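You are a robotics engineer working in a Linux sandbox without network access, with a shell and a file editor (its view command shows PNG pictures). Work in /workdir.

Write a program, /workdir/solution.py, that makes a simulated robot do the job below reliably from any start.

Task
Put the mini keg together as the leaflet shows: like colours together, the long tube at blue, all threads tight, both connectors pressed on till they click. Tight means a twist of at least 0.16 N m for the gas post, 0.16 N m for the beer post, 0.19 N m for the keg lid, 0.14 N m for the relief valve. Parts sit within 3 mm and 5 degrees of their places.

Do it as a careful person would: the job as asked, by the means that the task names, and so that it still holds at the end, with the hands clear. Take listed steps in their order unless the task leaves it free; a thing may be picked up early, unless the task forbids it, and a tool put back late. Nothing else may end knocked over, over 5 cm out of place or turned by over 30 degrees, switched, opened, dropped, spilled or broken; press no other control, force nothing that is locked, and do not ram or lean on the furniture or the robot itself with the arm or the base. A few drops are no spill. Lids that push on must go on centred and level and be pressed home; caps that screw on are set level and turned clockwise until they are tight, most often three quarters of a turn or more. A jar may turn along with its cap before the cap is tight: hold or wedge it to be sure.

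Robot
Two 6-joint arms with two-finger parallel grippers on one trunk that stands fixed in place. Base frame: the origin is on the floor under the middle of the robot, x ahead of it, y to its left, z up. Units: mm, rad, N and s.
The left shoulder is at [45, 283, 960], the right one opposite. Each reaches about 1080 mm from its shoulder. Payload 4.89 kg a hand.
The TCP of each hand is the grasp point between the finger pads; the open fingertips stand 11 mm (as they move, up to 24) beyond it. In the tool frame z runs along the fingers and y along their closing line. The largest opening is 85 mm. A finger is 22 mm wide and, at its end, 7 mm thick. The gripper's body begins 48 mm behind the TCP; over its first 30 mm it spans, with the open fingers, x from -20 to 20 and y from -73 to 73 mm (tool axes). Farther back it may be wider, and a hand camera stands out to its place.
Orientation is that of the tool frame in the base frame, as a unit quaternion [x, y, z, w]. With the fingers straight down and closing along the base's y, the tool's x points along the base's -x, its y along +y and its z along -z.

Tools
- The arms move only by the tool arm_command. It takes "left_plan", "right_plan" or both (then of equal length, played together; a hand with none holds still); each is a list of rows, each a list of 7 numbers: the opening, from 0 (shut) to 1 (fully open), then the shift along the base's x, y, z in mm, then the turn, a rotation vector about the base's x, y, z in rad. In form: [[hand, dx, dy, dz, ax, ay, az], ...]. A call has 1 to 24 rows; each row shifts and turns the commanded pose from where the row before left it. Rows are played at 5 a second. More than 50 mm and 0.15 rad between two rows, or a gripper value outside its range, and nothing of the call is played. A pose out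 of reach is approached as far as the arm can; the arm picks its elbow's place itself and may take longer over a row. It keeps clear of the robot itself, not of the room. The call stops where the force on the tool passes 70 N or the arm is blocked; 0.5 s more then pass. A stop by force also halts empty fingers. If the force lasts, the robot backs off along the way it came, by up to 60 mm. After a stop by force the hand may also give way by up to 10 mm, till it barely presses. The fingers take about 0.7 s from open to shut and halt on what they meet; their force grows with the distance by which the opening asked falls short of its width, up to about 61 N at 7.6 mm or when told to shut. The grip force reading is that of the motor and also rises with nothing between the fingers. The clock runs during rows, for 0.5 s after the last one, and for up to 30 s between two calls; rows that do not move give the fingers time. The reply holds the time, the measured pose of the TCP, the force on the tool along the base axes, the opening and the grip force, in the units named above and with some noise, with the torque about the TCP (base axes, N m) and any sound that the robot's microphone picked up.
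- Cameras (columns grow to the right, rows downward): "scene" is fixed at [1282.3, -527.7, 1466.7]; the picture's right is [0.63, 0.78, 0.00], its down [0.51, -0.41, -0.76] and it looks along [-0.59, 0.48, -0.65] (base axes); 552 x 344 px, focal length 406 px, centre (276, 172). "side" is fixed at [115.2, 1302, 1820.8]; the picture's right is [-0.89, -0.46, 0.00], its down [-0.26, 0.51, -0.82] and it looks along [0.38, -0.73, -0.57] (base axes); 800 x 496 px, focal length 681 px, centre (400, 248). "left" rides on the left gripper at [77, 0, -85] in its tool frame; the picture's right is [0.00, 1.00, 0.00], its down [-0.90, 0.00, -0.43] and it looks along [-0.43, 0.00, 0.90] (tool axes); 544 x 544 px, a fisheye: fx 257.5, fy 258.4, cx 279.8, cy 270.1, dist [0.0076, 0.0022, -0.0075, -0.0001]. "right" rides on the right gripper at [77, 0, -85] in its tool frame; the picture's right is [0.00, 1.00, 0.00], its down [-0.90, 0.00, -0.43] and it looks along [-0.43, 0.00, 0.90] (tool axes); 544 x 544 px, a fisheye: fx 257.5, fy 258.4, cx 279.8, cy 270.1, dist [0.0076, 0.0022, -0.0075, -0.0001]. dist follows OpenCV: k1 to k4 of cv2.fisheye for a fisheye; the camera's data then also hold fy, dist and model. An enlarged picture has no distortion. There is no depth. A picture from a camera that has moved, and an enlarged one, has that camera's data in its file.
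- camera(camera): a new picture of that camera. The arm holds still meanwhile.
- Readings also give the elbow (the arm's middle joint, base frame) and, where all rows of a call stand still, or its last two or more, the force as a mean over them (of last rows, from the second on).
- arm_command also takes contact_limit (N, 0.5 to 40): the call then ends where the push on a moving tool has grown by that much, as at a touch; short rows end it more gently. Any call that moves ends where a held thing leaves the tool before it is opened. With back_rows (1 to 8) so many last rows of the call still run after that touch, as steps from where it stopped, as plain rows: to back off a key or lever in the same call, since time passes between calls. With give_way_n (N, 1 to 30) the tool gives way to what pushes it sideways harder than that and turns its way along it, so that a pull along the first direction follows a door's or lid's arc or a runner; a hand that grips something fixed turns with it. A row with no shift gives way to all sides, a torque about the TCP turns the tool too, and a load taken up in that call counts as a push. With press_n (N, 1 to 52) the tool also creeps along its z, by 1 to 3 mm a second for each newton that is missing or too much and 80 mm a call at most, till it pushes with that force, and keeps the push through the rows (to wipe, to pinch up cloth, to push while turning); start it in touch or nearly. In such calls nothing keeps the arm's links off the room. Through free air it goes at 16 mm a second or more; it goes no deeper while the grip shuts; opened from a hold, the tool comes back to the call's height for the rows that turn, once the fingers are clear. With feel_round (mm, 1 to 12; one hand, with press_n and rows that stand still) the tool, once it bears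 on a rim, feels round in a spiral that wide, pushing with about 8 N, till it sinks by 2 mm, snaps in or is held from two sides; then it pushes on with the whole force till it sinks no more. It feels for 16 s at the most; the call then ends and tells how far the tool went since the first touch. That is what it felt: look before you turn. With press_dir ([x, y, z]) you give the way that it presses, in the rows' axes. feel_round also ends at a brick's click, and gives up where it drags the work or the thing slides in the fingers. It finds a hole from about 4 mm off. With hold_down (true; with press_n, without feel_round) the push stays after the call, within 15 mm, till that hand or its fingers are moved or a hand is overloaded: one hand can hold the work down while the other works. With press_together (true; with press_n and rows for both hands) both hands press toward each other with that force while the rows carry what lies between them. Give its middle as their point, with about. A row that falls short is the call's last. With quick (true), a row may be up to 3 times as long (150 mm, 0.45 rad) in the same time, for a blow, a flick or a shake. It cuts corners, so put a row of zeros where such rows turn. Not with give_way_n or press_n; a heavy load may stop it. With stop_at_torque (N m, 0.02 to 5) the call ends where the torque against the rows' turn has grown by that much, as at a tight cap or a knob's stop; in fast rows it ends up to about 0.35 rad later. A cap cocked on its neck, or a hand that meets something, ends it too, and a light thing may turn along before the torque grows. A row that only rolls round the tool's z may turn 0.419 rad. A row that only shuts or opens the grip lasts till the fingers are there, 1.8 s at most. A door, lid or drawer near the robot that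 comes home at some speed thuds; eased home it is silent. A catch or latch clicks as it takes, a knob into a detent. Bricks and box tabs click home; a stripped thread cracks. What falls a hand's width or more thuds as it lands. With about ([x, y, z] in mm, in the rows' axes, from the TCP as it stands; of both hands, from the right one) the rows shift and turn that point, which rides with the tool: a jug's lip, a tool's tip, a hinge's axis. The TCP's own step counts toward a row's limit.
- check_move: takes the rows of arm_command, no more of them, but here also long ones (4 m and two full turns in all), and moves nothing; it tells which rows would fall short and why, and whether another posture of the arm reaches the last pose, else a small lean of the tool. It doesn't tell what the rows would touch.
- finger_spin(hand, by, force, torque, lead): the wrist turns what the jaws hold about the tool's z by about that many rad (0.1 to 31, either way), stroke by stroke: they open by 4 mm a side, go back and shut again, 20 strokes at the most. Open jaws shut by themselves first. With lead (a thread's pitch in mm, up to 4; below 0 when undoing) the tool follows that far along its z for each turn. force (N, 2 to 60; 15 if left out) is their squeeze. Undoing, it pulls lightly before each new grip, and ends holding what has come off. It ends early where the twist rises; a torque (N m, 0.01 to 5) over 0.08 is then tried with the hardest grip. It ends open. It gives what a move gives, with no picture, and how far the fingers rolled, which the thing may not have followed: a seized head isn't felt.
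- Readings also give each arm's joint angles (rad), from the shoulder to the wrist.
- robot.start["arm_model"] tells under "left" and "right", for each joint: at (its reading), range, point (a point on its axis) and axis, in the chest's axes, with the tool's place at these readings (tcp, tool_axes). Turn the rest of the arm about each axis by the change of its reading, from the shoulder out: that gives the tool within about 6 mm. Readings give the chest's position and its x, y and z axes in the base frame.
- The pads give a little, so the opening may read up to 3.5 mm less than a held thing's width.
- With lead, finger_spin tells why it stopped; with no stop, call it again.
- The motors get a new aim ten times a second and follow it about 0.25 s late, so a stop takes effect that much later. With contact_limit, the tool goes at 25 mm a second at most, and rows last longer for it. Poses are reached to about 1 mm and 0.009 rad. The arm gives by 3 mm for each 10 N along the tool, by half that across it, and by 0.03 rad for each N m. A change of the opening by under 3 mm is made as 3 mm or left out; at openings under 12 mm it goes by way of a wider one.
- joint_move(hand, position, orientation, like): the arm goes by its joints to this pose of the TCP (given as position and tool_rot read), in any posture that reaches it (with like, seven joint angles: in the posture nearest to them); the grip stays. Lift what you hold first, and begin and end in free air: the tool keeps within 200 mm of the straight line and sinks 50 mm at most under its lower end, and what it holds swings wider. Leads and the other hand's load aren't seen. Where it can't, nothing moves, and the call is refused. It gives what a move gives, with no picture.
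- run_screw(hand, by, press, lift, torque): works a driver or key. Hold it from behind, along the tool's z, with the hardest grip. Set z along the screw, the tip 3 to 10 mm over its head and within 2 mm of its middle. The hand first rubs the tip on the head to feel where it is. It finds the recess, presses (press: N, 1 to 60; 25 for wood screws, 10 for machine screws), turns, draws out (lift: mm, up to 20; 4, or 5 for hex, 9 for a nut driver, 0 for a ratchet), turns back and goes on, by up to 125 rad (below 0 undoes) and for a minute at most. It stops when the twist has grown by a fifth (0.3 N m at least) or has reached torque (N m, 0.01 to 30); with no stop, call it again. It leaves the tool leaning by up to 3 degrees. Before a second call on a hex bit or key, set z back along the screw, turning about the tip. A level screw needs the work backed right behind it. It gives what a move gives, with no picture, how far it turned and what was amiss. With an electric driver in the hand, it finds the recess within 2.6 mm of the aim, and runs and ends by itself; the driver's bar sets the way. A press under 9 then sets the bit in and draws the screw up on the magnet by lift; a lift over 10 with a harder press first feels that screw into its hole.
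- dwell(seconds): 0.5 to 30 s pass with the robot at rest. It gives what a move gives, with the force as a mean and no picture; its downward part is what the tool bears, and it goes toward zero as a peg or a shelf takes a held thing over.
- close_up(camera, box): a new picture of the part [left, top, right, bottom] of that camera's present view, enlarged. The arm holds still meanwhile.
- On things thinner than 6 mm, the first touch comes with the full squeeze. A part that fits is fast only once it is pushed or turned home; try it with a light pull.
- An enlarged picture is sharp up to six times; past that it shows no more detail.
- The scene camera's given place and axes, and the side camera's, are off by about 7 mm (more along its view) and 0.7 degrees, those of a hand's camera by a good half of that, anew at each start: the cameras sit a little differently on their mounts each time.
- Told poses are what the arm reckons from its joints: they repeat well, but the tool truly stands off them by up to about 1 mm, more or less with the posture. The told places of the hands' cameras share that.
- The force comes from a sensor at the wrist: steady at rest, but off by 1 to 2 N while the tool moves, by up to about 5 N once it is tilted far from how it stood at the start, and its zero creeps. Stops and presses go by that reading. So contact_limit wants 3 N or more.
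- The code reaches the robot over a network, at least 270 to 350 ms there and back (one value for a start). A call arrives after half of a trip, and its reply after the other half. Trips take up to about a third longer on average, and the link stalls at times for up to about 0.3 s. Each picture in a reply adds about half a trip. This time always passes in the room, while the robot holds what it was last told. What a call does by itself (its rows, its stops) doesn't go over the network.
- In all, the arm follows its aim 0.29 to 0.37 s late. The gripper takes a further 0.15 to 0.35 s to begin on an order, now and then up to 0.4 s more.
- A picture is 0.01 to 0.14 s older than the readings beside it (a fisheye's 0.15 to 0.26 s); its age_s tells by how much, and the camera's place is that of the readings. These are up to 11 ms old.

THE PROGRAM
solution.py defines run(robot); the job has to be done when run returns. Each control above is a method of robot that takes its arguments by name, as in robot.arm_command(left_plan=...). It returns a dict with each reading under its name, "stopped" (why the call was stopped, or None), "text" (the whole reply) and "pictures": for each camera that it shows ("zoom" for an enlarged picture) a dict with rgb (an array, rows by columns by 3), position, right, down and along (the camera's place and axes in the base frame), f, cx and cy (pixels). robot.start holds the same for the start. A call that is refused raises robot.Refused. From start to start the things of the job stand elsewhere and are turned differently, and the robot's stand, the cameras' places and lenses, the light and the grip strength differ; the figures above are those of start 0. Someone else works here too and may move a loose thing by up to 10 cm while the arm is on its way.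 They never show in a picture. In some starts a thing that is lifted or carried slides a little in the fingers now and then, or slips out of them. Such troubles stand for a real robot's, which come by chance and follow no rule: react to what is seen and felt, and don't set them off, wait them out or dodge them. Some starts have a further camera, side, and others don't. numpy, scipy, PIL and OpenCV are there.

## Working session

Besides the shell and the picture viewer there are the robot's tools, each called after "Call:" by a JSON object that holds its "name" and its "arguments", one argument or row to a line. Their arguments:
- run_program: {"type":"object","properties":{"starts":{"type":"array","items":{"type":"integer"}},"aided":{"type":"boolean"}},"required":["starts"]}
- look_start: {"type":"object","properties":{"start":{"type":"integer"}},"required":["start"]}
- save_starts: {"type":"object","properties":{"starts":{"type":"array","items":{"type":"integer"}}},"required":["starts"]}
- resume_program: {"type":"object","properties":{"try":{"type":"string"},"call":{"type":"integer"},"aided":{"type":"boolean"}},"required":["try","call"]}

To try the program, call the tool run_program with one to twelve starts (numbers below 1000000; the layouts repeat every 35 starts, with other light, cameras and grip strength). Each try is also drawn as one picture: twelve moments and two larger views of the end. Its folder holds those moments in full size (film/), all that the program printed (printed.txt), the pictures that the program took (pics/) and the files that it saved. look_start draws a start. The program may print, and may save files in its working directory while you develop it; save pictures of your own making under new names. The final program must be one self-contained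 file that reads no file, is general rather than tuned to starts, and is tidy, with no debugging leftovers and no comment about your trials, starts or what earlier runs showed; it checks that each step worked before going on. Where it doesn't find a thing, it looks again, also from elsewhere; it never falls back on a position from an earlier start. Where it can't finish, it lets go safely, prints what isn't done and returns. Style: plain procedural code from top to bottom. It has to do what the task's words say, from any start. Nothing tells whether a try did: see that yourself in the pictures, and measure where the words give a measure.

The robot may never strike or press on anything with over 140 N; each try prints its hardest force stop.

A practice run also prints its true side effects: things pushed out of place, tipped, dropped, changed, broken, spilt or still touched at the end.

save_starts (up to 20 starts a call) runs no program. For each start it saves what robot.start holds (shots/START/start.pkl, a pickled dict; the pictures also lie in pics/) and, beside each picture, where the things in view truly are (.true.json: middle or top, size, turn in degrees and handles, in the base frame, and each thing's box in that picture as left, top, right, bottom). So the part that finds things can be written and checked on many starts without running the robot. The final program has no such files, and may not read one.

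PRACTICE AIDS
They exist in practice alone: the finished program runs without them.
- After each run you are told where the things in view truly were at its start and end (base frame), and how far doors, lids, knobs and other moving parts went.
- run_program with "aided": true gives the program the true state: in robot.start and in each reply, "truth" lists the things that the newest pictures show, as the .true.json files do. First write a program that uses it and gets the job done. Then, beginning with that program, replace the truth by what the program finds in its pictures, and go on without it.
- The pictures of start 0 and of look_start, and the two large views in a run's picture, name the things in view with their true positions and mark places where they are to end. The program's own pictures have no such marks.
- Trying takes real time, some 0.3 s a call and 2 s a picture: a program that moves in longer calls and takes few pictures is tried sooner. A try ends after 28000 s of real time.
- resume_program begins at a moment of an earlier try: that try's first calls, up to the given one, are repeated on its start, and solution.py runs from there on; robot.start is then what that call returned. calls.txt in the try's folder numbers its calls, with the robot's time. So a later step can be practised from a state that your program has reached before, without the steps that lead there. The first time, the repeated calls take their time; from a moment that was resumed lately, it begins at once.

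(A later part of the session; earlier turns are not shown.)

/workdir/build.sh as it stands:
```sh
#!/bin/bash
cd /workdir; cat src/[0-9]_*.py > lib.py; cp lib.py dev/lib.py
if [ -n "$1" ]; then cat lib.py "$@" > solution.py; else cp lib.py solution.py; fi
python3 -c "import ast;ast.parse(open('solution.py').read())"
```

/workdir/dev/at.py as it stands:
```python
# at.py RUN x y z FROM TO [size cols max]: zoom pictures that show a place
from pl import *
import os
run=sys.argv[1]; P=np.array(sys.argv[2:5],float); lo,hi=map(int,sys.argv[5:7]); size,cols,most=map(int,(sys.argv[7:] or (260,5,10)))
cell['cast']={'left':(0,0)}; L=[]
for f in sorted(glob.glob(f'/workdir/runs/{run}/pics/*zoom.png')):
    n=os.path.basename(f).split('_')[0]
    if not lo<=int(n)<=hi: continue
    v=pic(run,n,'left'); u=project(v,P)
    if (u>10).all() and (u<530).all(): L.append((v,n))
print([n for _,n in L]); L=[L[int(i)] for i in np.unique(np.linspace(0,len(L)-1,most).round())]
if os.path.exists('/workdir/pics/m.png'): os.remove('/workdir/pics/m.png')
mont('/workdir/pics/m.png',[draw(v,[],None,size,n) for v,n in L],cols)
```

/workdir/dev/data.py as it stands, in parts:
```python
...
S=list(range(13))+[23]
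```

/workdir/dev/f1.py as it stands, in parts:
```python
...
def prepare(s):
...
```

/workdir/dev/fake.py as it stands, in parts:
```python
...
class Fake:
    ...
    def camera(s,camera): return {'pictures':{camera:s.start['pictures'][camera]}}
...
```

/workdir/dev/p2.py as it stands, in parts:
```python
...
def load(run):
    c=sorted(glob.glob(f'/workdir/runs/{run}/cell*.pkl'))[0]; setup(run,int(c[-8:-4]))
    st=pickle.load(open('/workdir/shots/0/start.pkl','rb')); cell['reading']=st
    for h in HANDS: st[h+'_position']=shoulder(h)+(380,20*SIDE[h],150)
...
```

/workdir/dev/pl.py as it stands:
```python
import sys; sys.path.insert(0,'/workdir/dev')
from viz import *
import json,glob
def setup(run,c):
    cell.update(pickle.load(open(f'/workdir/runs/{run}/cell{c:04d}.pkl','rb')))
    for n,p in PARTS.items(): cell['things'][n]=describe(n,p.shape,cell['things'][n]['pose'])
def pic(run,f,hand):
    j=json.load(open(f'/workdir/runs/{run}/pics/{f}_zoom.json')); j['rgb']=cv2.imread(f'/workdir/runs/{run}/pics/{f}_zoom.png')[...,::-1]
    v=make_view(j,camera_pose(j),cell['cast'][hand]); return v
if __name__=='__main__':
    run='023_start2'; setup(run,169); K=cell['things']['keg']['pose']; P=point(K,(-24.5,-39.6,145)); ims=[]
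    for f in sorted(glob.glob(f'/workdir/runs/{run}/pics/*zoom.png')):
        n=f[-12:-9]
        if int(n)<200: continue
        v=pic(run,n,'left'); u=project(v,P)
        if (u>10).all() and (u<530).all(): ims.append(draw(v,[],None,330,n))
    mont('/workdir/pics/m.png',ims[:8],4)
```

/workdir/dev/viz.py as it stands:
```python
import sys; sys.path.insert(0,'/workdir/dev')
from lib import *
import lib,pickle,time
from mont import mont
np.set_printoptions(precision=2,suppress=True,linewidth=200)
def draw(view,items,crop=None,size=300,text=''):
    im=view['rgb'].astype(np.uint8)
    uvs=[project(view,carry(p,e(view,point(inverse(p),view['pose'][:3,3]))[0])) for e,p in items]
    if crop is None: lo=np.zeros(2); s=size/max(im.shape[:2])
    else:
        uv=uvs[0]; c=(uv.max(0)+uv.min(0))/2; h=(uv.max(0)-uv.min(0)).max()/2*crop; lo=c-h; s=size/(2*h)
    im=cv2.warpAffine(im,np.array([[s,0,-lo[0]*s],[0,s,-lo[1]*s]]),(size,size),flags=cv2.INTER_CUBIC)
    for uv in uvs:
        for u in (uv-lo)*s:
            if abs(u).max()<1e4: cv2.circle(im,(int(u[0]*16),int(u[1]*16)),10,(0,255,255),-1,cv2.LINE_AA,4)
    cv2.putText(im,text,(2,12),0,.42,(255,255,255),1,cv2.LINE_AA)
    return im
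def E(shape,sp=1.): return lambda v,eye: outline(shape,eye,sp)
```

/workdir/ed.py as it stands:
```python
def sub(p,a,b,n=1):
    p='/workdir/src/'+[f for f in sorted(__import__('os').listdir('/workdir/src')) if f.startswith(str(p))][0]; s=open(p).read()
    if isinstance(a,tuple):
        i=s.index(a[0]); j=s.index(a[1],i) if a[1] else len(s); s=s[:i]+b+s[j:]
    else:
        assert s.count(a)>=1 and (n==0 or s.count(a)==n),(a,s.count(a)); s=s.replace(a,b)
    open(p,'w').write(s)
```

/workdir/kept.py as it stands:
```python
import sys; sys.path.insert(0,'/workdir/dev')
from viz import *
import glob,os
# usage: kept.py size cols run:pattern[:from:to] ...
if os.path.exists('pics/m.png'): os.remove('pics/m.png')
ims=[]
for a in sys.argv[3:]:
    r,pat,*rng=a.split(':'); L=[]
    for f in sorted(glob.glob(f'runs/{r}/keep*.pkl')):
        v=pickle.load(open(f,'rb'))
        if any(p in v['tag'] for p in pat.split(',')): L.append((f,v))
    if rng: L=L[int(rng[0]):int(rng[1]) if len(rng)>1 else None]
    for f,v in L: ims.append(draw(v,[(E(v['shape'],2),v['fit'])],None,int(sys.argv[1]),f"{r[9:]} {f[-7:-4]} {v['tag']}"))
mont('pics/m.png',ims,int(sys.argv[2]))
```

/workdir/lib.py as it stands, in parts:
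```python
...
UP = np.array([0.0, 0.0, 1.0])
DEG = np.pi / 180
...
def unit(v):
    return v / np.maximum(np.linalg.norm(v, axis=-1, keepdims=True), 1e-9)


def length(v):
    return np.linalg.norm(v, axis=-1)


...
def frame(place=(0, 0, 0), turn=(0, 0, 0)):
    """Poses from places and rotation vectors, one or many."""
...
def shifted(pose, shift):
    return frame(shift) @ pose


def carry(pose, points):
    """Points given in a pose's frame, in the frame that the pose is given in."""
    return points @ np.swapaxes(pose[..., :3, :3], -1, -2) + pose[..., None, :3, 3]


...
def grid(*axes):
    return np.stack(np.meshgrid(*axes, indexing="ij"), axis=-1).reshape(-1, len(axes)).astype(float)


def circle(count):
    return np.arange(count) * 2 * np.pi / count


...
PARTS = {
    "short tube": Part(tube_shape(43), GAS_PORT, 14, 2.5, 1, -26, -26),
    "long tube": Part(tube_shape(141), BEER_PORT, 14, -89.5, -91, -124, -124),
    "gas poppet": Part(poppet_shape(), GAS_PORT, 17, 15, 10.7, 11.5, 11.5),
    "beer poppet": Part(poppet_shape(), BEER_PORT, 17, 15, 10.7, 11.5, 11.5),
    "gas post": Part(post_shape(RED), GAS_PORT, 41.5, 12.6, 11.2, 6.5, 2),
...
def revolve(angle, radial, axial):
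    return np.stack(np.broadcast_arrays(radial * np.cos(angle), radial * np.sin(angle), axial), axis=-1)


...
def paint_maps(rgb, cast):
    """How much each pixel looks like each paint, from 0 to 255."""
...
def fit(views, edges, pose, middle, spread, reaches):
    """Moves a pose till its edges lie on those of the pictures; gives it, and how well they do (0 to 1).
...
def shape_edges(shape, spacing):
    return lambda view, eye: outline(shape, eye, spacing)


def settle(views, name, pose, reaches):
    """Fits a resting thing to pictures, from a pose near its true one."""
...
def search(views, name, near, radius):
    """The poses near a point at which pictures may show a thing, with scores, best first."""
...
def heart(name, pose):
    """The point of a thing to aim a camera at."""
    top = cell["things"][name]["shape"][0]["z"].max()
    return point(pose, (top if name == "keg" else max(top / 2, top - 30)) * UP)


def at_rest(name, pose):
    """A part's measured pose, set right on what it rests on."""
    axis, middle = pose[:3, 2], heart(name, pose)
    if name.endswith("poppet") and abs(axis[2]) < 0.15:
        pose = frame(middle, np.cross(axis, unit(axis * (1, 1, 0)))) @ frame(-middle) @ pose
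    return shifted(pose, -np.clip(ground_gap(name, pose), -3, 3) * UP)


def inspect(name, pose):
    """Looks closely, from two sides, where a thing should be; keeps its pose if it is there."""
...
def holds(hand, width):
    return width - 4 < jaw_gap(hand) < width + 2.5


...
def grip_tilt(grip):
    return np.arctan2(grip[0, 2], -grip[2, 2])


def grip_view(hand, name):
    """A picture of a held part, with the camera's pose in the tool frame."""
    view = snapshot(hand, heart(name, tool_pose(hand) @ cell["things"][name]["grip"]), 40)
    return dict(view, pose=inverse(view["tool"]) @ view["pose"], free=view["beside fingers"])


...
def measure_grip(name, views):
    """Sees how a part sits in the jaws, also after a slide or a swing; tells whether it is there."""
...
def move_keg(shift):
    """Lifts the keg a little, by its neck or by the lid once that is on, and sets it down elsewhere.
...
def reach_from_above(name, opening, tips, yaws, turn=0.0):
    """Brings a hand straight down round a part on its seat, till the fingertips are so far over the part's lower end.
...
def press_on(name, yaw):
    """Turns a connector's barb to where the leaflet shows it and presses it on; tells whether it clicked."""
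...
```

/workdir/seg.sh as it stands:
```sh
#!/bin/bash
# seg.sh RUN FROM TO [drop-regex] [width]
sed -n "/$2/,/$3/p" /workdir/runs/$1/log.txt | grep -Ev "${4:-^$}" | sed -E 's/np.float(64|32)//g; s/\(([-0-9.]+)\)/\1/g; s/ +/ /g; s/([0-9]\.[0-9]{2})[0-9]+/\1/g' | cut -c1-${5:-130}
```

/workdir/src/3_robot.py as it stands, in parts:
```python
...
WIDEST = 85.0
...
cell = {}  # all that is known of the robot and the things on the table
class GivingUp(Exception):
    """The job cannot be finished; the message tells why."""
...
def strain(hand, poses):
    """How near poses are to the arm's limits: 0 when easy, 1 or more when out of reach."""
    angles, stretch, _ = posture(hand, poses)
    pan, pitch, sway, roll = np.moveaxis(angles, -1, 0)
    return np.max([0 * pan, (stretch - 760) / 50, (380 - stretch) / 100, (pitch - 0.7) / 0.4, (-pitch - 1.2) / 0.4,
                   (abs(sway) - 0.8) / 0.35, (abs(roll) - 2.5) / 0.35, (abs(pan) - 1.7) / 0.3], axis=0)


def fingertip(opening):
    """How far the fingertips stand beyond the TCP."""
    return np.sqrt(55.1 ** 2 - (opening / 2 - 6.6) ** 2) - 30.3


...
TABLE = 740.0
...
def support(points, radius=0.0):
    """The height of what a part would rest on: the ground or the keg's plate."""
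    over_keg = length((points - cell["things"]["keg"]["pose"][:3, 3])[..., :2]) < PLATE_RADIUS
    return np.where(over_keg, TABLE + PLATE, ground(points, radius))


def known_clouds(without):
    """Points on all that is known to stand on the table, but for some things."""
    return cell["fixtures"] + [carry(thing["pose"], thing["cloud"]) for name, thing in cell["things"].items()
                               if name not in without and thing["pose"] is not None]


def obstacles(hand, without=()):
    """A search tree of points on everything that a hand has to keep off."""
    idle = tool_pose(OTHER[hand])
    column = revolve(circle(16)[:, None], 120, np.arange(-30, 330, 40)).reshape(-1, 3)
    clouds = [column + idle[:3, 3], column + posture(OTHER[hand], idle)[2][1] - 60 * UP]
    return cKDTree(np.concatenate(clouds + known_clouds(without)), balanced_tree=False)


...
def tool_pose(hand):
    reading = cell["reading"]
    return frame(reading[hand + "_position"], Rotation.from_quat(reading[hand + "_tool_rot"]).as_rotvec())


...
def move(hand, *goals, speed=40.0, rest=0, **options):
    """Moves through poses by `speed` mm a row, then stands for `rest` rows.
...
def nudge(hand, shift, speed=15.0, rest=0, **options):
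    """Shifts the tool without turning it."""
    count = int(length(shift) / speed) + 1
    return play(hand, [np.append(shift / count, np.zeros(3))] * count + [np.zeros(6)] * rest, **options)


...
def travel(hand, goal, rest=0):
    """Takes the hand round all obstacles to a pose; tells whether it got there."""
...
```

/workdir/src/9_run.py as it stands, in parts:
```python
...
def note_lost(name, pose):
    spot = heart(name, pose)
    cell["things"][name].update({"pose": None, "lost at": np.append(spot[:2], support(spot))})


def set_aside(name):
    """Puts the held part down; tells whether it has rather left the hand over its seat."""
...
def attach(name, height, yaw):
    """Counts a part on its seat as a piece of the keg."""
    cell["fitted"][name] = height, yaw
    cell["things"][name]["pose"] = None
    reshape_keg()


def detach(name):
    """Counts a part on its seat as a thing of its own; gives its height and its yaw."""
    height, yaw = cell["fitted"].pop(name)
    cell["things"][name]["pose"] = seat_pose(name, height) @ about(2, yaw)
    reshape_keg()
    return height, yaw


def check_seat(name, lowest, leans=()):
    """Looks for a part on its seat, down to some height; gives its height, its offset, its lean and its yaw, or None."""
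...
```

View /workdir/pics/m.png

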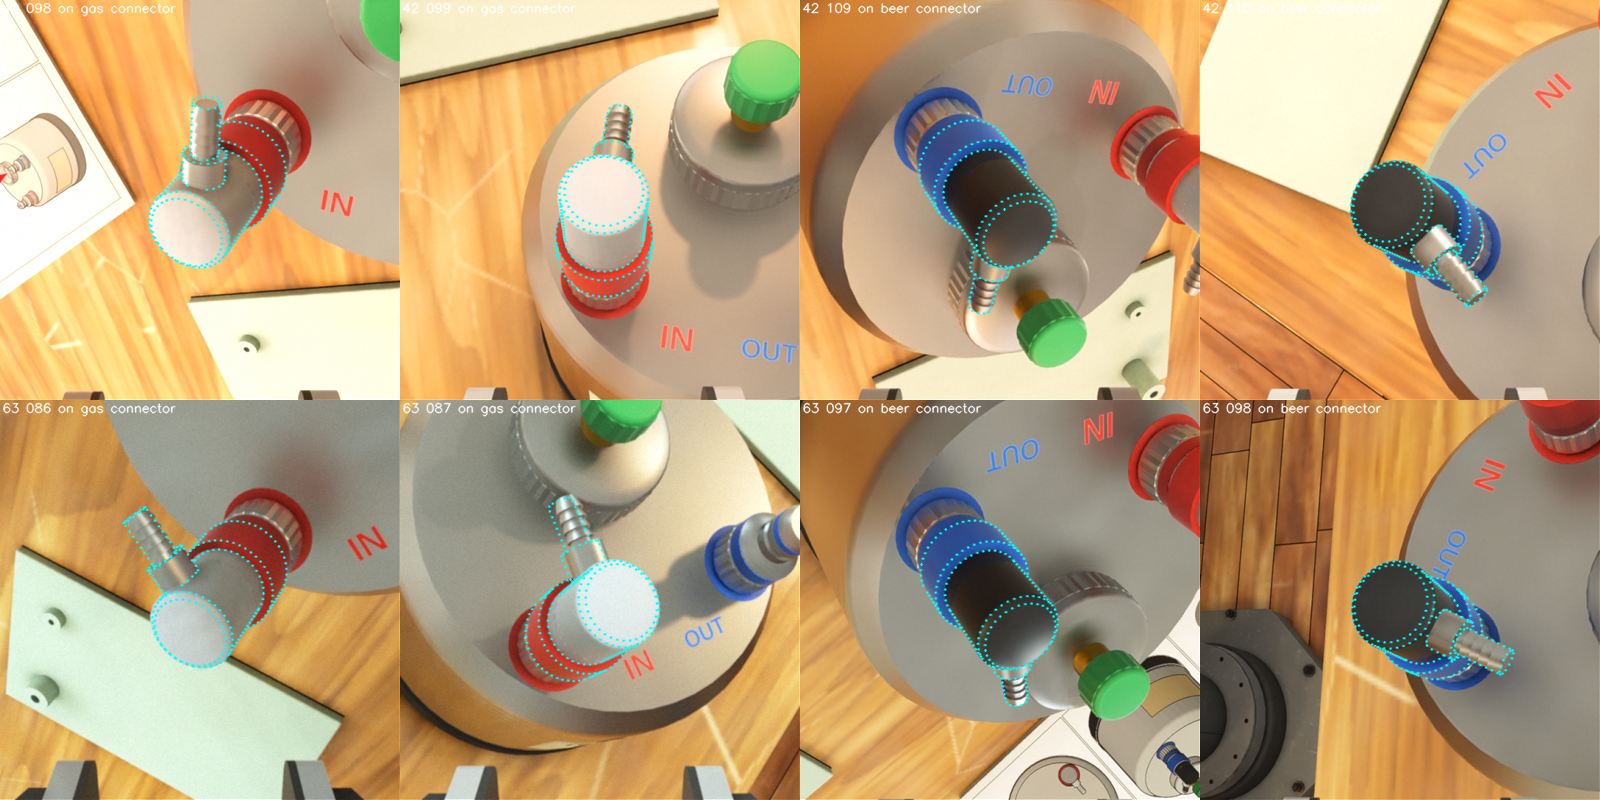

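```bash
cd /workdir; ls runs/031_start24 | grep -v -E "^keep|^cell"; for d in runs/031_start*; do echo -n "${d##*start}: "; grep -E "TRUE .* connector|on seat .* connector" $d/log.txt | sed -E 's/ *on seat (.).* \[.*\] ([0-9.]+) \[.*\] [0-9.]+ ([-0-9.]+)/\1 m\2 \3/; s/ *TRUE .* connector \[[^]]*\] [-0-9.]+ ([-0-9]+\.?[0-9]?)[0-9]* .*/(\1)/' | tr '\n' ' '; echo; done
```

```text
calls.log
calls.txt
film
film.png
log.txt
pics
printed.txt
solution.py
15: g m0.26 71.9 (72.0) g m0.22 -1.2 (0.0) b m0.29 -95.4 (-95.0) b m0.22 0.1 (1.0) 
24: g m0.27 98.2 (98.0) g m0.24 -0.7 (-1.0) b m0.34 -130.6 (-130.0) b m0.28 -0.0 (0.0) 
25: g m0.28 -81.1 (-81.0) g m0.21 -0.9 (0.0) b m0.32 47.1 (48.0) b m0.31 1.5 (1.0) 
26: g m0.23 -129.9 (230.0) g m0.19 0.5 (-1.0) b m0.31 -40.0 (-40.0) b m0.29 -1.1 (-1.0) 
27: g m0.27 44.5 (44.0) g m0.21 -1.5 (-1.0) b m0.29 41.1 (41.0) b m0.26 0.5 (0.0) 
28: g m0.25 -165.5 (194.0) g m0.22 2.1 (0.0) b m0.32 76.3 (76.0) b m0.27 -0.1 (0.0) 
29: g m0.29 -20.7 (-21.0) g m0.24 -0.5 (0.0) b m0.33 -169.3 (-170.0) b m0.33 -0.0 (0.0) 
30: g m0.28 87.6 (88.0) g m0.24 0.7 (1.0) b m0.34 -30.9 (-30.0) b m0.32 0.2 (1.0) 
31: g m0.23 36.4 (38.0) g m0.19 1.4 (1.0) 
32: g m0.22 29.3 (29.0) g m0.2 -1.7 (-1.0) b m0.3 -140.8 (-141.0) b m0.28 0.1 (0.0) 
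33: g m0.29 -176.8 (184.0) g m0.25 0.2 (0.0) b m0.36 57.7 (58.0) b m0.33 0.6 (1.0) 
34: 
```

```bash
cd /workdir && for d in runs/02[34]_start* runs/031_start*; do grep -H "left the tool" $d/calls.log | sed -E 's/runs.//; s/.calls.log//; s/ f\[.*\] t\[[^]]*\]//; s/; the commanded pose is now the measured one//; s/ \(.* hand\).*//' | cut -c1-170; done; for d in runs/02[34]_start* runs/03[12]_start*; do n=$(grep -c SLIPPED $d/log.txt); [ $n -gt 0 ] && echo -n "${d#runs/}:$n "; done
```

```text
023_start8:184 384.4 arm_c l x21 o0.4 [ 45. 36.6 -19.2] [0.02 0. 2.84] -> p[745.5 333.8 820.2] w0.0 j0.43 stopped in row 6
023_start8:428 971.1 arm_c r x24 o18.4 [-136.1 264.9 127.5] [-1.59 -0.5 1.4 ] -> p[684.5 -59.9 956.4] w14.4 j-2.32 heard: thud | stopped in row 24
023_start8:650 1624.4 arm_c l x8 o22.0 [ 0. 0. 50.] [0. 0. 0.] -> p[687.6 363.4 816.9] w21.6 j1.29 stopped in row 5
023_start9:406 974.3 arm_c l x17 o48.8 [ 98.1 -230. 122.3] [-0.17 0.14 -0.24] -> p[630.0 199.4 878.0] w49.1 j0.04 stopped in row 6
024_start17:170 367.4 arm_c l x18 o0.4 [-104.6 -257.1 123.1] [-1.08 1.17 0.35] -> p[814.7 256.2 886.9] w0.0 j0.65 heard: thud | stopped in row 7
024_start17:205 453.9 arm_c l x8 o0.4 [ 0. 0. 50.] [0. 0. 0.] -> p[859.2 267.6 803.6] w0.0 j0.03 stopped in row 5
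024_start17:246 544.5 arm_c {contact_limit: 5} l x7 o0.4 [ 0. 0. -26.] [0. 0. 0.] -> p[796.6 372.5 792.4] w0.0 j2.58 stopped in row 5
024_start17:333 712.5 arm_c l x14 o18.4 [ 80.5 -345.6 138.5] [ 0.02 -1.41 -0.45] -> p[658.8 278.5 869.5] w18.2 j-2.61 stopped in row 4
024_start17:467 1061.3 arm_c {press_n: 5 press_dir: [0 0 -1] feel_round: 2.5} r x2 o8.0 [0. 0. 0.] [0. 0. 0.] -> p[800.6 -55.9 931.7] w7.2 j2.82 the right tool went since
031_start24:270 606.1 arm_c r x8 o18.4 [ 0. 0. 50.] [0. 0. 0.] -> p[820.2 -417.3 821.3] w16.1 j1.54 stopped in row 8
031_start29:301 620.1 arm_c r x24 o0.4 [-112.1 -406.2 -44.7] [ 1.75 -0.26 -1.65] -> p[632.3 -140.0 923.8] w0.0 j-1.11 heard: thud | stopped in row 17
031_start29:658 1581.7 arm_c l x8 o22.0 [ 0. 0. 50.] [0. 0. 0.] -> p[796.2 253.8 831.3] w19.6 j2.14 stopped in row 8
024_start14:1 024_start22:1 031_start15:1 031_start31:1 031_start32:2 032_start31:1 032_start42:1 032_start52:3 
```

```bash
cd /workdir && export OMP_NUM_THREADS=1; ./seg.sh 032_start52 '^long tube' '^gas poppet' 'inspect|still there|gripped|lowered' 110 | tail -22; python3 kept.py 380 4 "032_start52:grip long:0:8"
```

```text
 setting 1.5 63.34
 tip [2.5 0. ] 0.13 0.1
 in hand long tube 0.4 0.44 [0.53 0.59 1.09] [-0.1 0.52 -0.2 ] 2.8
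 keg 0.29 [ 0.64 -0.02 0.02]
 SET FAILED
 setting 1.5 62.82
 tip [5.5 0.4] 0.15 0.05
 in hand long tube 0.4 0.46 [0. 0.56 0.17] [-0.08 0.06 -0.17] 2.1
 keg 0.29 [0.15 0.23 0.02]
 SET FAILED
long tube 519 1075.0
 plan right 70 7.7 0.7 True
 tip [0.5 0.4] 0.32 0.06
 in hand long tube 0.41 0.44 [ 0.57 -0.41 -0.27] [ 0.08 -0.54 0.22] -0.9
 setting 1.8 70.67
 tip [0. 0.] 0.27 0.07
 in hand long tube 0.39 0.4 [0.06 0.15 0.19] [0.01 0.01 0.02] -0.0
 keg 0.27 [0.38 0.42 0. ]
 on seat long tube 0.32 [-0.94 -1.08 0.29] 0.28 [ -2.46 -1.51 -124.27] 1.1 150.3
DONE short tube
DONE long tube
gas poppet 551 1141.9
```

View /workdir/pics/m.png

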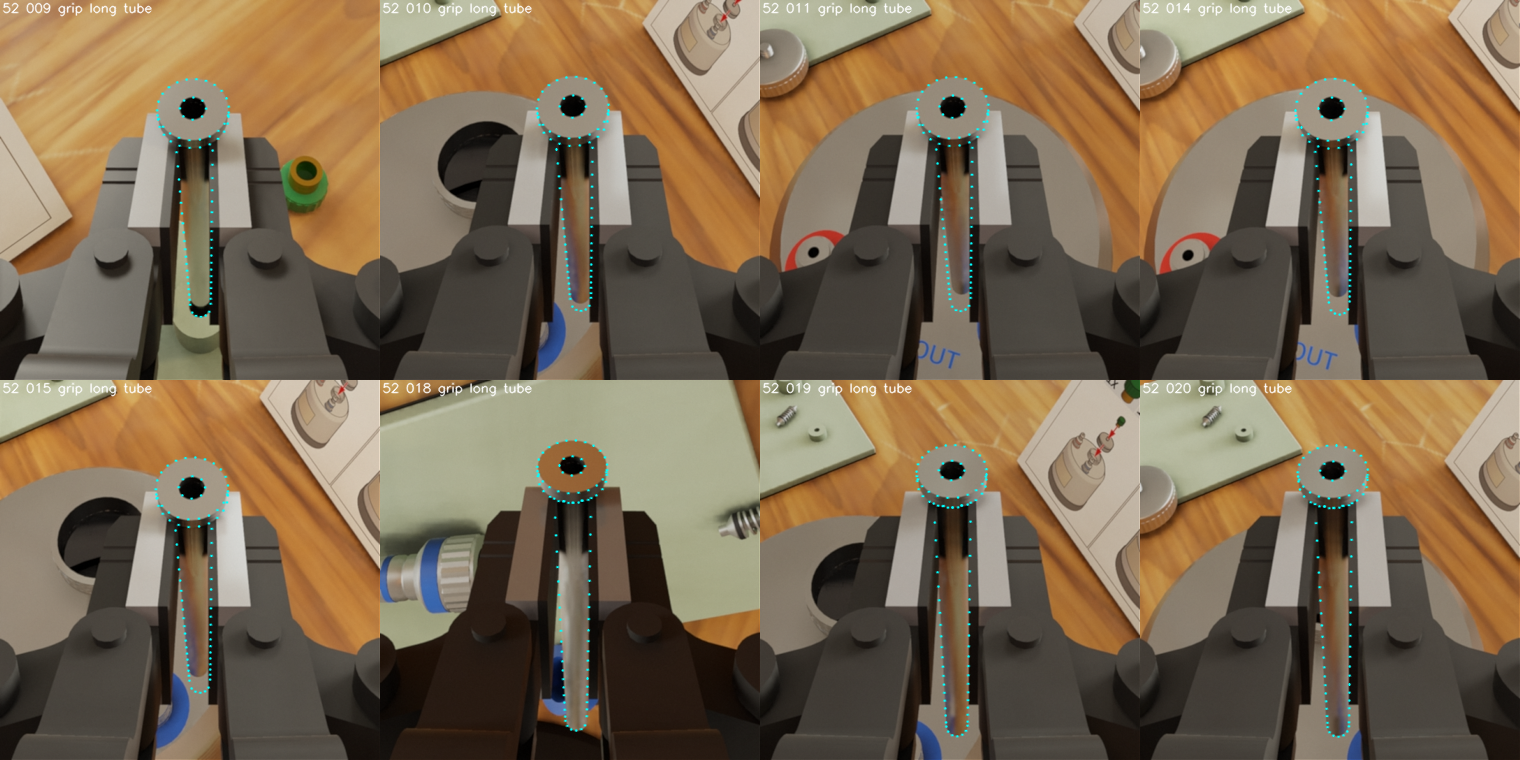

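```bash
cd /workdir && python3 - <<'E'
from ed import sub
# tip: distinct peak
sub(6,('''    print("  tip", misses''','def measure_grip('),'''    best = scores.argmax()
    rival = scores[abs(misses[:, 0] - misses[best, 0]) > 2.5].max()
    print("  tip", misses[best], scores[best].round(2), rival.round(2))  # DEBUG
    return poses[best] if scores[best] > max(rival, 0.06) + 0.05 else grip


''')
sub(5,'''def setting(hand, name, grip, tree):''','''def tip_hidden(thing, tilt):
    """Whether, held at a tilt, a slim part hides its own lower end from the hand's camera."""
    return thing["kind"] in ("tube", "poppet") and abs(tilt - 33 * DEG) < 17 * DEG


def setting(hand, name, grip, tree):''')
sub(5,'''    tip_hidden = cell["things"][name]["kind"] in ("tube", "poppet") and abs(grip["tilt"] - 33 * DEG) < 17 * DEG
    price += tip_hidden * (4''','''    price += tip_hidden(cell["things"][name], grip["tilt"]) * (4''')
sub(6,'''swing = 0.002 if thing["kind"] == "poppet" else''','''swing = 0.002 if thing["kind"] == "poppet" or tip_hidden(thing, grip_tilt(grip)) else''')
# ghosts
sub(3,('def known_clouds(without):','def obstacles('),'''def known_clouds(without):
    """Points on all that stands on the table, but for some things. A missing part counts where it was last seen."""
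    clouds = list(cell["fixtures"])
    for name, thing in cell["things"].items():
        pose = thing["last seen"] if thing["pose"] is None else thing["pose"]
        if pose is not None and name not in (*without, *cell["fitted"], cell["held"]):
            clouds.append(carry(pose, thing["cloud"]))
    return clouds


''')
sub(3,'''"pose": pose, "askew": False,''','''"pose": pose, "last seen": pose, "askew": False,''')
sub(4,'''                thing["pose"] = pose if name == "keg" else at_rest(name, pose)''','''                thing["pose"] = thing["last seen"] = pose if name == "keg" else at_rest(name, pose)''')
sub(4,'''    inspect("long tube", holder)
''','''    cell["things"]["long tube"]["last seen"] = holder
    inspect("long tube", holder)
''')
sub(9,('def note_lost(name, pose):','def set_aside('),'''def note_lost(name, pose):
    """Notes where to look for a part that has fallen from a pose; it may have dropped back to where it came from."""
    thing, spot = cell["things"][name], heart(name, pose)
    back = length(spot - heart(name, thing["last seen"]) - (spot[2] - heart(name, thing["last seen"])[2]) * UP) < 20
    thing.update({"pose": thing["last seen"] if back else None, "lost at": np.append(spot[:2], support(spot))})


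''')
sub(9,'''length(spot - heart(name, thing["last seen"]) - (spot[2] - heart(name, thing["last seen"])[2]) * UP) < 20''','''length((spot - heart(name, thing["last seen"]))[:2]) < 20''')
# stop travelling after a slip
sub(7,'''            if travel(hand, shifted(planned, shift), rest=2) and holds(hand, thing["width"]):
                views.append(grip_view(hand, name))
        if not views or not holds(hand, thing["width"]) or not measure_grip(name, views):''','''            arrived = travel(hand, shifted(planned, shift), rest=2)
            if not holds(hand, thing["width"]):
                return False
            if arrived:
                views.append(grip_view(hand, name))
        if not views or not measure_grip(name, views):''')
# knocks
sub(3,'''    move(hand, *corners, speed=32 if cell["held"] else 48, rest=rest)
''','''    stopped = move(hand, *corners, speed=32 if cell["held"] else 48, rest=rest)
    if stopped and "force" in stopped:
        print("  KNOCK", tool_pose(hand)[:3, 3])  # DEBUG
        nudge(hand, 80 * UP, speed=5, contact_limit=20)
        cell["knocks"] += 1
        if cell["knocks"] > 2:
            raise GivingUp("the hands keep striking something unseen")
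''')
sub(3,'fitted={}, held=None,','fitted={}, held=None, knocks=0,')
sub(3,'''    poses = poses[strain(hand, poses) < 0.95]
''','''    fingertips = carry(poses, grid([0], (-WIDEST / 2, WIDEST / 2), [fingertip(0)]))
    poses = poses[(strain(hand, poses) < 0.95) & (fingertips[..., 2].min(axis=1) > TABLE + 55)]
''')
# connectors
sub(8,('def press_on(name, yaw):','    hand = reach_from_above(name, 39'),'''def press_on(name, yaw, forces=(15, 28, 38, 45, 52)):
    """Turns a connector's barb to where the leaflet shows it and presses it ever harder; tells whether it clicked."""
''')
sub(8,'for force in (15, 28, 38, 45, 52):','for force in forces:')
sub(9,''' and tilt < 4 * DEG and (kind != "connector" or abs(yaw) < 3.5 * DEG):''',''' and tilt < 4 * DEG:''')
sub(9,'''def assemble(remaining):''','''def straighten_connectors():
    """Looks at the connectors, which swivel easily, and turns them till both are seen to point as in the leaflet."""
    straight = 0
    for name in ("gas connector", "beer connector") * 4:
        detach(name)
        seen = check_seat(name, PARTS[name].home)
        straight += 1
        if seen and abs(seen[3]) > 2.5 * DEG:
            press_on(name, seen[3], forces=())
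            straight = 0
        attach(name, PARTS[name].home, 0)
        if straight == 2:
            return


def assemble(remaining):''')
sub(9,'''            move_keg(way_back - 12 * unit(way_back))
''','''            move_keg(way_back - 12 * unit(way_back))
    straighten_connectors()
''')
E
cat > dev/y5.py <<'E'
# score of an absent connector on its post
from pl import *
import os
for d in sorted(glob.glob('/workdir/runs/032_start*')):
  for side in ('gas','beer'):
    ks=[pickle.load(open(f,'rb')) for f in sorted(glob.glob(d+'/keep*.pkl'))]
    V=[k for k in ks if k['tag']=='on %s post'%side]
    if len(V)<4: continue
    V=V[-2:]
    for v in V: v['maps']=paint_maps(v['rgb'],v['cast'])
    name=side+' connector'; shape=PARTS[name].shape; base=frame(V[0]['fit'][:3,3]-2*UP)
    trials=np.concatenate([frame(40.5*UP,revolve(circle(8),a,0)) for a in (10*DEG,22*DEG)]+[frame(np.outer([24,27,30,33,36.5,39.5],UP))])
    f=[fit(V,shape_edges(shape,.8),base@t,21*UP,np.array([1,1,4,.08,.08,.2]),(3,1.5,.7))[1] for t in trials]
    print(side[0],round(max(f[:16]),2),round(max(f[16:]),2),end=' | ')
E
./build.sh exp/common.py; cd dev; OMP_NUM_THREADS=1 python3 y5.py
```

```text
g 0.09 0.09 | b 0.07 0.08 | g 0.09 0.09 | b 0.07 0.07 | g 0.08 0.08 | b 0.08 0.07 | g 0.08 0.08 | b 0.07 0.07 | g 0.1 0.09 | b 0.09 0.07 | g 0.1 0.09 | b 0.07 0.07 | g 0.08 0.09 | b 0.1 0.1 | g 0.1 0.09 | b 0.09 0.07 | g 0.09 0.09 | b 0.1 0.11 | 
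```

```bash
cd /workdir && python3 - <<'E'
import re,glob,collections,numpy as np
D=collections.defaultdict(list);K=[];I=collections.defaultdict(list);S=[];T=collections.defaultdict(list)
for f in glob.glob('runs/03[12]_start*/log.txt')+glob.glob('runs/024_start*/log.txt'):
    if '032_start52' in f: continue
    prev=''
    for l in open(f):
        l=re.sub(r'np.float\d+\(([^)]*)\)',r'\1',l)
        m=re.match(r'  on seat ([a-z ]+) ([\d.]+) \[.*?\] ([\d.]+) ',l)
        if m: D[m[1]].append(float(m[3])); K.append(float(m[2]))
        m=re.match(r'  keg ([\d.]+)',l)
        if m: S.append(float(m[1]))
        m=re.match(r'  in hand ([a-z ]+) ([\d.]+) ([\d.]+)',l)
        if m: T[m[1]].append(max(float(m[2]),float(m[3])))
        m=re.match(r'  inspect ([a-z ]+) \[([\d.]+).*?\] ([\d.]+)',prev)
        if m and l.startswith('  plan'): I[m[1]].append(round(float(m[2])+float(m[3]),2))
        prev=l
for k,v in D.items(): print(k,'seat',sorted(v)[:6],'insp',sorted(I[k])[:4],'hand',sorted(T[k])[:3])
print(sorted(K)[:10],sorted(S)[:10])
E
```

```text
short tube seat [0.12, 0.14, 0.25, 0.26, 0.26, 0.27] insp [0.48, 0.48, 0.49, 0.5] hand [0.16, 0.17, 0.24]
long tube seat [0.25, 0.26, 0.26, 0.27, 0.27, 0.27] insp [0.43, 0.45, 0.45, 0.47] hand [0.35, 0.39, 0.39]
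gas poppet seat [0.32, 0.33, 0.33, 0.34, 0.34, 0.35] insp [0.45, 0.46, 0.48, 0.51] hand [0.24, 0.26, 0.28]
beer poppet seat [0.07, 0.09, 0.11, 0.11, 0.33, 0.33] insp [0.45, 0.46, 0.48, 0.49] hand [0.24, 0.25, 0.27]
gas post seat [0.07, 0.3, 0.34, 0.36, 0.37, 0.37] insp [0.41, 0.44, 0.6, 0.61] hand [0.24, 0.25, 0.26]
beer post seat [0.08, 0.36, 0.37, 0.37, 0.38, 0.38] insp [0.68, 0.69, 0.72, 0.73] hand [0.22, 0.22, 0.26]
lid seat [0.18, 0.2, 0.2, 0.21, 0.21, 0.22] insp [0.43, 0.43, 0.44, 0.44] hand [0.23, 0.26, 0.27]
valve seat [0.46, 0.48, 0.49, 0.49, 0.49, 0.49] insp [0.73, 0.81, 0.81, 0.83] hand [0.32, 0.35, 0.37]
gas connector seat [0.18, 0.19, 0.19, 0.19, 0.19, 0.2] insp [0.38, 0.39, 0.39, 0.41] hand [0.15, 0.16, 0.18]
beer connector seat [0.22, 0.26, 0.26, 0.26, 0.27, 0.27] insp [0.48, 0.51, 0.52, 0.52] hand [0.18, 0.22, 0.23]
[0.2, 0.21, 0.22, 0.22, 0.22, 0.24, 0.24, 0.25, 0.25, 0.25] [0.17, 0.19, 0.19, 0.19, 0.2, 0.2, 0.21, 0.21, 0.21, 0.21]
```

```bash
cd /workdir && python3 - <<'E'
import re,glob
for f in sorted(glob.glob('runs/03[12]_start*/log.txt')+glob.glob('runs/02[34]_start*/log.txt')):
    if '032_start52' in f: continue
    out=[]
    for l in open(f):
        l=re.sub(r'np.float\d+\(([^)]*)\)',r'\1',l)
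        m=re.match(r'  inspect (gas connector|lid|gas post) \[([\d.]+).*?\] ([\d.]+) \[(.*)\]',l)
        if m and float(m[2])+float(m[3])<(.5 if 'post' in m[1] else .42): out.append('%s %.2f %s'%(m[1][:5],float(m[2])+float(m[3]),[round(float(x)) for x in m[4].split()]))
    if out: print(f[5:-8],*out,sep=' | ')
E
```

```text
023_start2 | gas c 0.39 [696, 280, 763]
024_start17 | gas c 0.40 [717, 340, 762]
024_start19 | lid 0.38 [814, 245, 763]
024_start23 | gas c 0.39 [876, -204, 760]
031_start26 | gas c 0.41 [690, 285, 762]
031_start28 | gas c 0.36 [820, 301, 763] | gas c 0.40 [820, 301, 763] | gas c 0.36 [821, 301, 765] | gas c 0.37 [820, 301, 764] | gas c 0.36 [820, 301, 763]
031_start31 | gas p 0.44 [888, -257, 762] | gas c 0.41 [791, -95, 757]
031_start32 | gas c 0.39 [693, 234, 762]
032_start31 | gas p 0.41 [888, -257, 763]
032_start37 | gas c 0.41 [696, 279, 762] | lid 0.37 [899, 287, 764] | lid 0.40 [899, 287, 764] | gas c 0.38 [696, 279, 763]
032_start42 | gas c 0.36 [709, 275, 759]
032_start58 | gas c 0.34 [877, -204, 760] | gas c 0.31 [877, -204, 760]
032_start63 | gas c 0.36 [820, 301, 762] | gas c 0.38 [820, 302, 763] | gas c 0.40 [820, 301, 764] | gas c 0.36 [820, 301, 763] | gas c 0.36 [820, 301, 763] | gas c 0.37 [820, 302, 762] | gas c 0.35 [820, 301, 763] | gas c 0.39 [820, 302, 763] | gas c 0.36 [820, 301, 763] | gas c 0.34 [820, 301, 764] | gas c 0.30 [820, 301, 763] | gas c 0.36 [820, 301, 764] | gas c 0.39 [820, 302, 762]
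```

```bash
cd /workdir; cd dev; export OMP_NUM_THREADS=1; python3 at.py 032_start63 820 301 763 0 130 300 5 10 | cut -c1-200; cat data.py; cat f2.py
```

```text
['005', '009', '020', '023', '026', '028', '044', '086', '089', '091', '093', '100', '103', '120', '122', '125', '127', '129']
from viz import *
import glob
def load(s,tags=None):
    f=sorted(glob.glob(f'/workdir/runs/0[01]?_start{s}/data.pkl'))
    f=[x for x in f if x.split('/')[-2][:3] in('009','010','011','012')][-1]
    d=pickle.load(open(f,'rb'))
    d['views']=[v for v in d['views'] if v and(tags is None or any(v['tag'].startswith(t) for t in tags))]
    for v in d['views']: v['maps']=paint_maps(v['rgb'],(0,0))
    return d
S=list(range(13))+[23]
from f1 import *
ims=[]
for a in sys.argv[1:]:
    s,ns=a.split(':'); s=int(s); d,G,gas=prepare(s); T=d['truth']
    for n in ORDER:
        if ns!='all' and n not in ns.split(','): continue
        V=[v for v in d['views'] if T.get(v['tag']) is T[n]]
        F=search(V,n,np.array(T[n]['centre']),100); p=F[0][1]; p,q=settle(V,n,p,(2,1,.6))
        print(s,n,round(F[0][0],2),round(q,2),centre(n,p)-T[n]['centre'],round(lean(p)/DEG),T[n]['tilt'])
        if ns!='all': ims+=[draw(v,[(E(cell['things'][n]['shape']),p)],1.5,260,f'{s} {n}') for v in V[:2]]
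mont('../pics/m.png',ims,6)
```

View /workdir/pics/m.png

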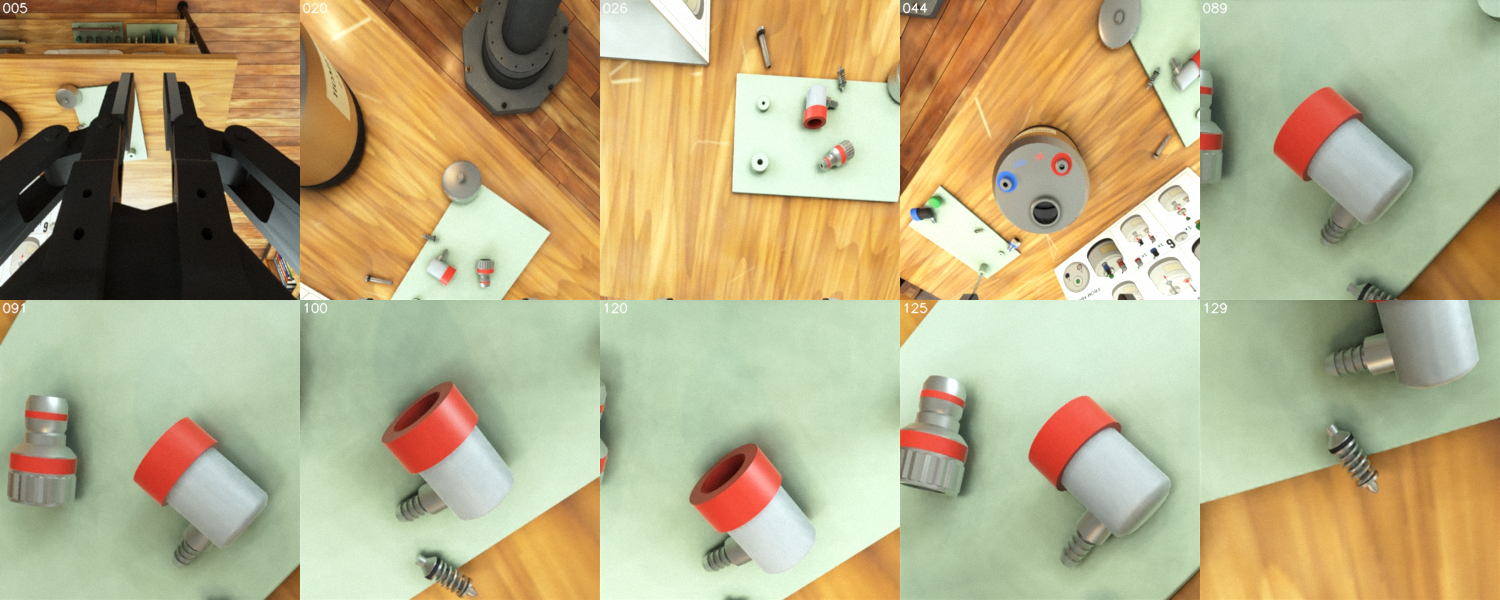

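```bash
cd /workdir/dev; export OMP_NUM_THREADS=1 OPENBLAS_NUM_THREADS=1; sed -n 1,30p f1.py | cut -c1-200; cat > f3.py <<'E'
# cross confusion of inspect(): name looked for in the close views of another part
from f1 import *
PAIRS=[('gas connector','gas connector'),('gas connector','gas post'),('gas post','gas connector'),('beer connector','beer post'),('beer post','beer connector'),('lid','lid'),('lid','gas connector'),('lid','gas post'),('gas connector','lid'),('short tube','gas poppet'),('gas poppet','short tube')]
R={p:[] for p in PAIRS}
for s in S[int(sys.argv[1])::2]:
    d,G,gas=prepare(s); T=d['truth']
    for n,o in PAIRS:
        for m in PARTS: cell['things'][m]['pose']=cell['things'][m]['last seen']=None
        V=[v for v in d['views'] if T.get(v['tag']) is T[o]][:2]
        F=search(V,n,np.array(T[o]['centre']),30) if len(V)==2 else []
        F=[f for f in F if length(heart(n,f[1])-T[o]['centre'])<30]
        R[n,o].append(round(float(F[0][0]+settle(V,n,F[0][1],(1.5,.7))[1]),2) if F else 0)
for p in PAIRS: print(p,R[p])
E
(timeout 550 python3 f3.py 0 >/tmp/a.txt 2>&1 & timeout 550 python3 f3.py 1 > /tmp/b.txt 2>&1; wait; paste /tmp/a.txt <(sed 's/.*) //' /tmp/b.txt) | tail -12)
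```

```text
from data import *
import types
def prepare(s):
    d=load(s); set_up(types.SimpleNamespace(start=d['start'])); T=d['truth']
    SV=[make_view(p,camera_pose(p)) for p in d['start']['pictures'].values()]
    cell['boards']=list(d['boards']); G=[]
    for i in(0,1):
        V=[v for v in d['views'] if v['tag']=='survey%d'%i]; c=colour_cast(V,cell['boards'][i]); G.append(V)
        for v in d['views']:
            if v['hand']==V[0]['hand']: v.update(cast=c,maps=paint_maps(v['rgb'],c))
        cell['boards'][i]=facing_away(fit(V,board_edges,cell['boards'][i],np.zeros(3),np.array([20,20,1e-3,1e-5,1e-5,.1]),[30,20,10,5,2.5,1.5])[0])
    cell['fixtures']=[boss_clouds(b) for b in cell['boards']]+[leaflet_cloud(SV+G[0]+G[1])]
    gas=int(np.argmin([length(b[:3,3]-T['gas fitting board']['centre']) for b in cell['boards']]))
    ps=sorted([T['poppet0'],T['poppet1']],key=lambda t:length(cell['boards'][gas][:3,3]-t['centre'])); T['gas poppet'],T['beer poppet']=ps
    return d,G,gas
def centre(n,p):
    sh=cell['things'][n]['shape']; return point(p,(0,9.5*('conn' in n),154/2 if n=='keg' else sh[0]['z'].max()/2))
def report(n,F,t):
    if not F: return 'NONE'
    e=lambda p:(length(centre(n,p)-t['centre']),abs(lean(p)/DEG-t['tilt']))
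    a,b=e(F[0][1]); az=np.arctan2(F[0][1][1,2],F[0][1][0,2])/DEG
    far=[q for q,p in F if e(p)[0]>20]; flip=[q for q,p in F if e(p)[0]<=20 and dot(p[:3,2],F[0][1][:3,2])<.7]
    return '%.2f (%.2f|%.2f) e%.1f t%.0f az%.0f%s'%(F[0][0],max(far+[0]),max(flip+[0]),a,b,az if 30<t['tilt']<150 else 0,' BAD' if a>5 or b>12 else '')
ORDER=['keg','long tube','lid','gas connector','beer connector','gas post','beer post','valve','short tube','gas poppet','beer poppet']
def one(s):
    t0=time.time(); d,G,gas=prepare(s); T=d['truth']; L=T['mini keg leaflet']; out=[]
    lc=carry(inverse(frame(L['centre'],[0,0,(L['yaw']+90)*DEG])),cell['fixtures'][2]); lc=lc[lc[:,2]<lc[:,2].min()+1]
    out.append(f'{s} leaflet {lc[0][:2]} {lc[-1][:2]}')
    for n in ORDER:
        i=gas if n.startswith('gas') or n in('lid','short tube') else 1-gas; t1=time.time()
    maps = [search_maps(view, name) for view in views]	for view in views]
            ~~~~~~~~~~~^^^^^^^^^^^^	            ~~~~~~~~~~~^^^^^^^^^^^^
  File "/workdir/dev/lib.py", line 934, in search_maps	  File "/workdir/dev/lib.py", line 934, in search_maps
    plate = np.zeros_like(board) if name == "keg" else bare_plate(view)	if name == "keg" else bare_plate(view)
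                                                       ~~~~~~~~~~^^^^^^	                                                       ~~~~~~~~~~^^^^^^
  File "/workdir/dev/lib.py", line 923, in bare_plate	  File "/workdir/dev/lib.py", line 923, in bare_plate
    blot(plate, view, carry(keg["pose"], cloud[level]), 4, 1)	    blot(plate, view, carry(keg["pose"], cloud[level]), 4, 1)
                      ~~~~~^^^^^^^^^^^^^^^^^^^^^^^^^^^	                      ~~~~~^^^^^^^^^^^^^^^^^^^^^^^^^^^
  File "/workdir/dev/lib.py", line 59, in carry	  File "/workdir/dev/lib.py", line 59, in carry
    return points @ np.swapaxes(pose[..., :3, :3], -1, -2) + pose[..., None, :3, 3]	+ pose[..., None, :3, 3]
                                ~~~~^^^^^^^^^^^^^	                                ~~~~^^^^^^^^^^^^^
TypeError: 'NoneType' object is not subscriptable	TypeError: 'NoneType' object is not subscriptable
```

```bash
cd /workdir/dev; export OMP_NUM_THREADS=1 OPENBLAS_NUM_THREADS=1; sed -i "s/^    for n,o in PAIRS:/    k=T['keg']; cell['things']['keg']['pose']=frame([*k['centre'][:2],740],[0,0,k['yaw']*DEG])\n&/" f3.py
(timeout 550 python3 f3.py 0 >/tmp/a.txt 2>&1 & timeout 550 python3 f3.py 1 > /tmp/b.txt 2>&1; wait; paste /tmp/a.txt <(sed 's/.*) //' /tmp/b.txt) | tail -12)
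```

```text
('gas connector', 'gas connector') [0.45, 0.38, 0.62, 0.57, 0.73, 0.43, 0.73]	[0.49, 0.48, 0.61, 0.66, 0.63, 0.62, 0.5]
('gas connector', 'gas post') [0.14, 0.12, 0.15, 0.14, 0.1, 0.16, 0.17]	[0.13, 0.13, 0.16, 0.15, 0.12, 0.11, 0.14]
('gas post', 'gas connector') [0.17, 0.1, 0.19, 0.1, 0.1, 0.22, 0.18]	[0.14, 0.14, 0.16, 0.13, 0.19, 0.17, 0.17]
('beer connector', 'beer post') [0.1, 0.09, 0.12, 0.1, 0.08, 0.09, 0.1]	[0.11, 0.08, 0.11, 0.08, 0.08, 0.11, 0.08]
('beer post', 'beer connector') [0.12, 0.19, 0.18, 0.11, 0.21, 0.24, 0.17]	[0.13, 0.14, 0.17, 0.12, 0.2, 0.23, 0.12]
('lid', 'lid') [0.45, 0.49, 0.51, 0.43, 0.47, 0.46, 0.54]	[0.54, 0.48, 0.52, 0.56, 0.51, 0.53, 0.53]
('lid', 'gas connector') [0.1, 0.09, 0.12, 0.11, 0.09, 0.13, 0.14]	[0.11, 0.12, 0.14, 0.08, 0.12, 0.1, 0.09]
('lid', 'gas post') [0.09, 0.07, 0.12, 0.12, 0.08, 0.13, 0.14]	[0.1, 0.09, 0.16, 0.1, 0.12, 0.12, 0.09]
('gas connector', 'lid') [0, 0, 0, 0, 0, 0, 0]	[0, 0, 0, 0, 0, 0, 0]
('short tube', 'gas poppet') [0.2, 0.19, 0.22, 0.13, 0.18, 0.15, 0.24]	[0.18, 0.14, 0.16, 0.23, 0.21, 0.15, 0.17]
('gas poppet', 'short tube') [0.14, 0.32, 0.19, 0.14, 0.13, 0.14, 0.15]	[0.13, 0.11, 0.24, 0.31, 0.13, 0.12, 0.11]
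```

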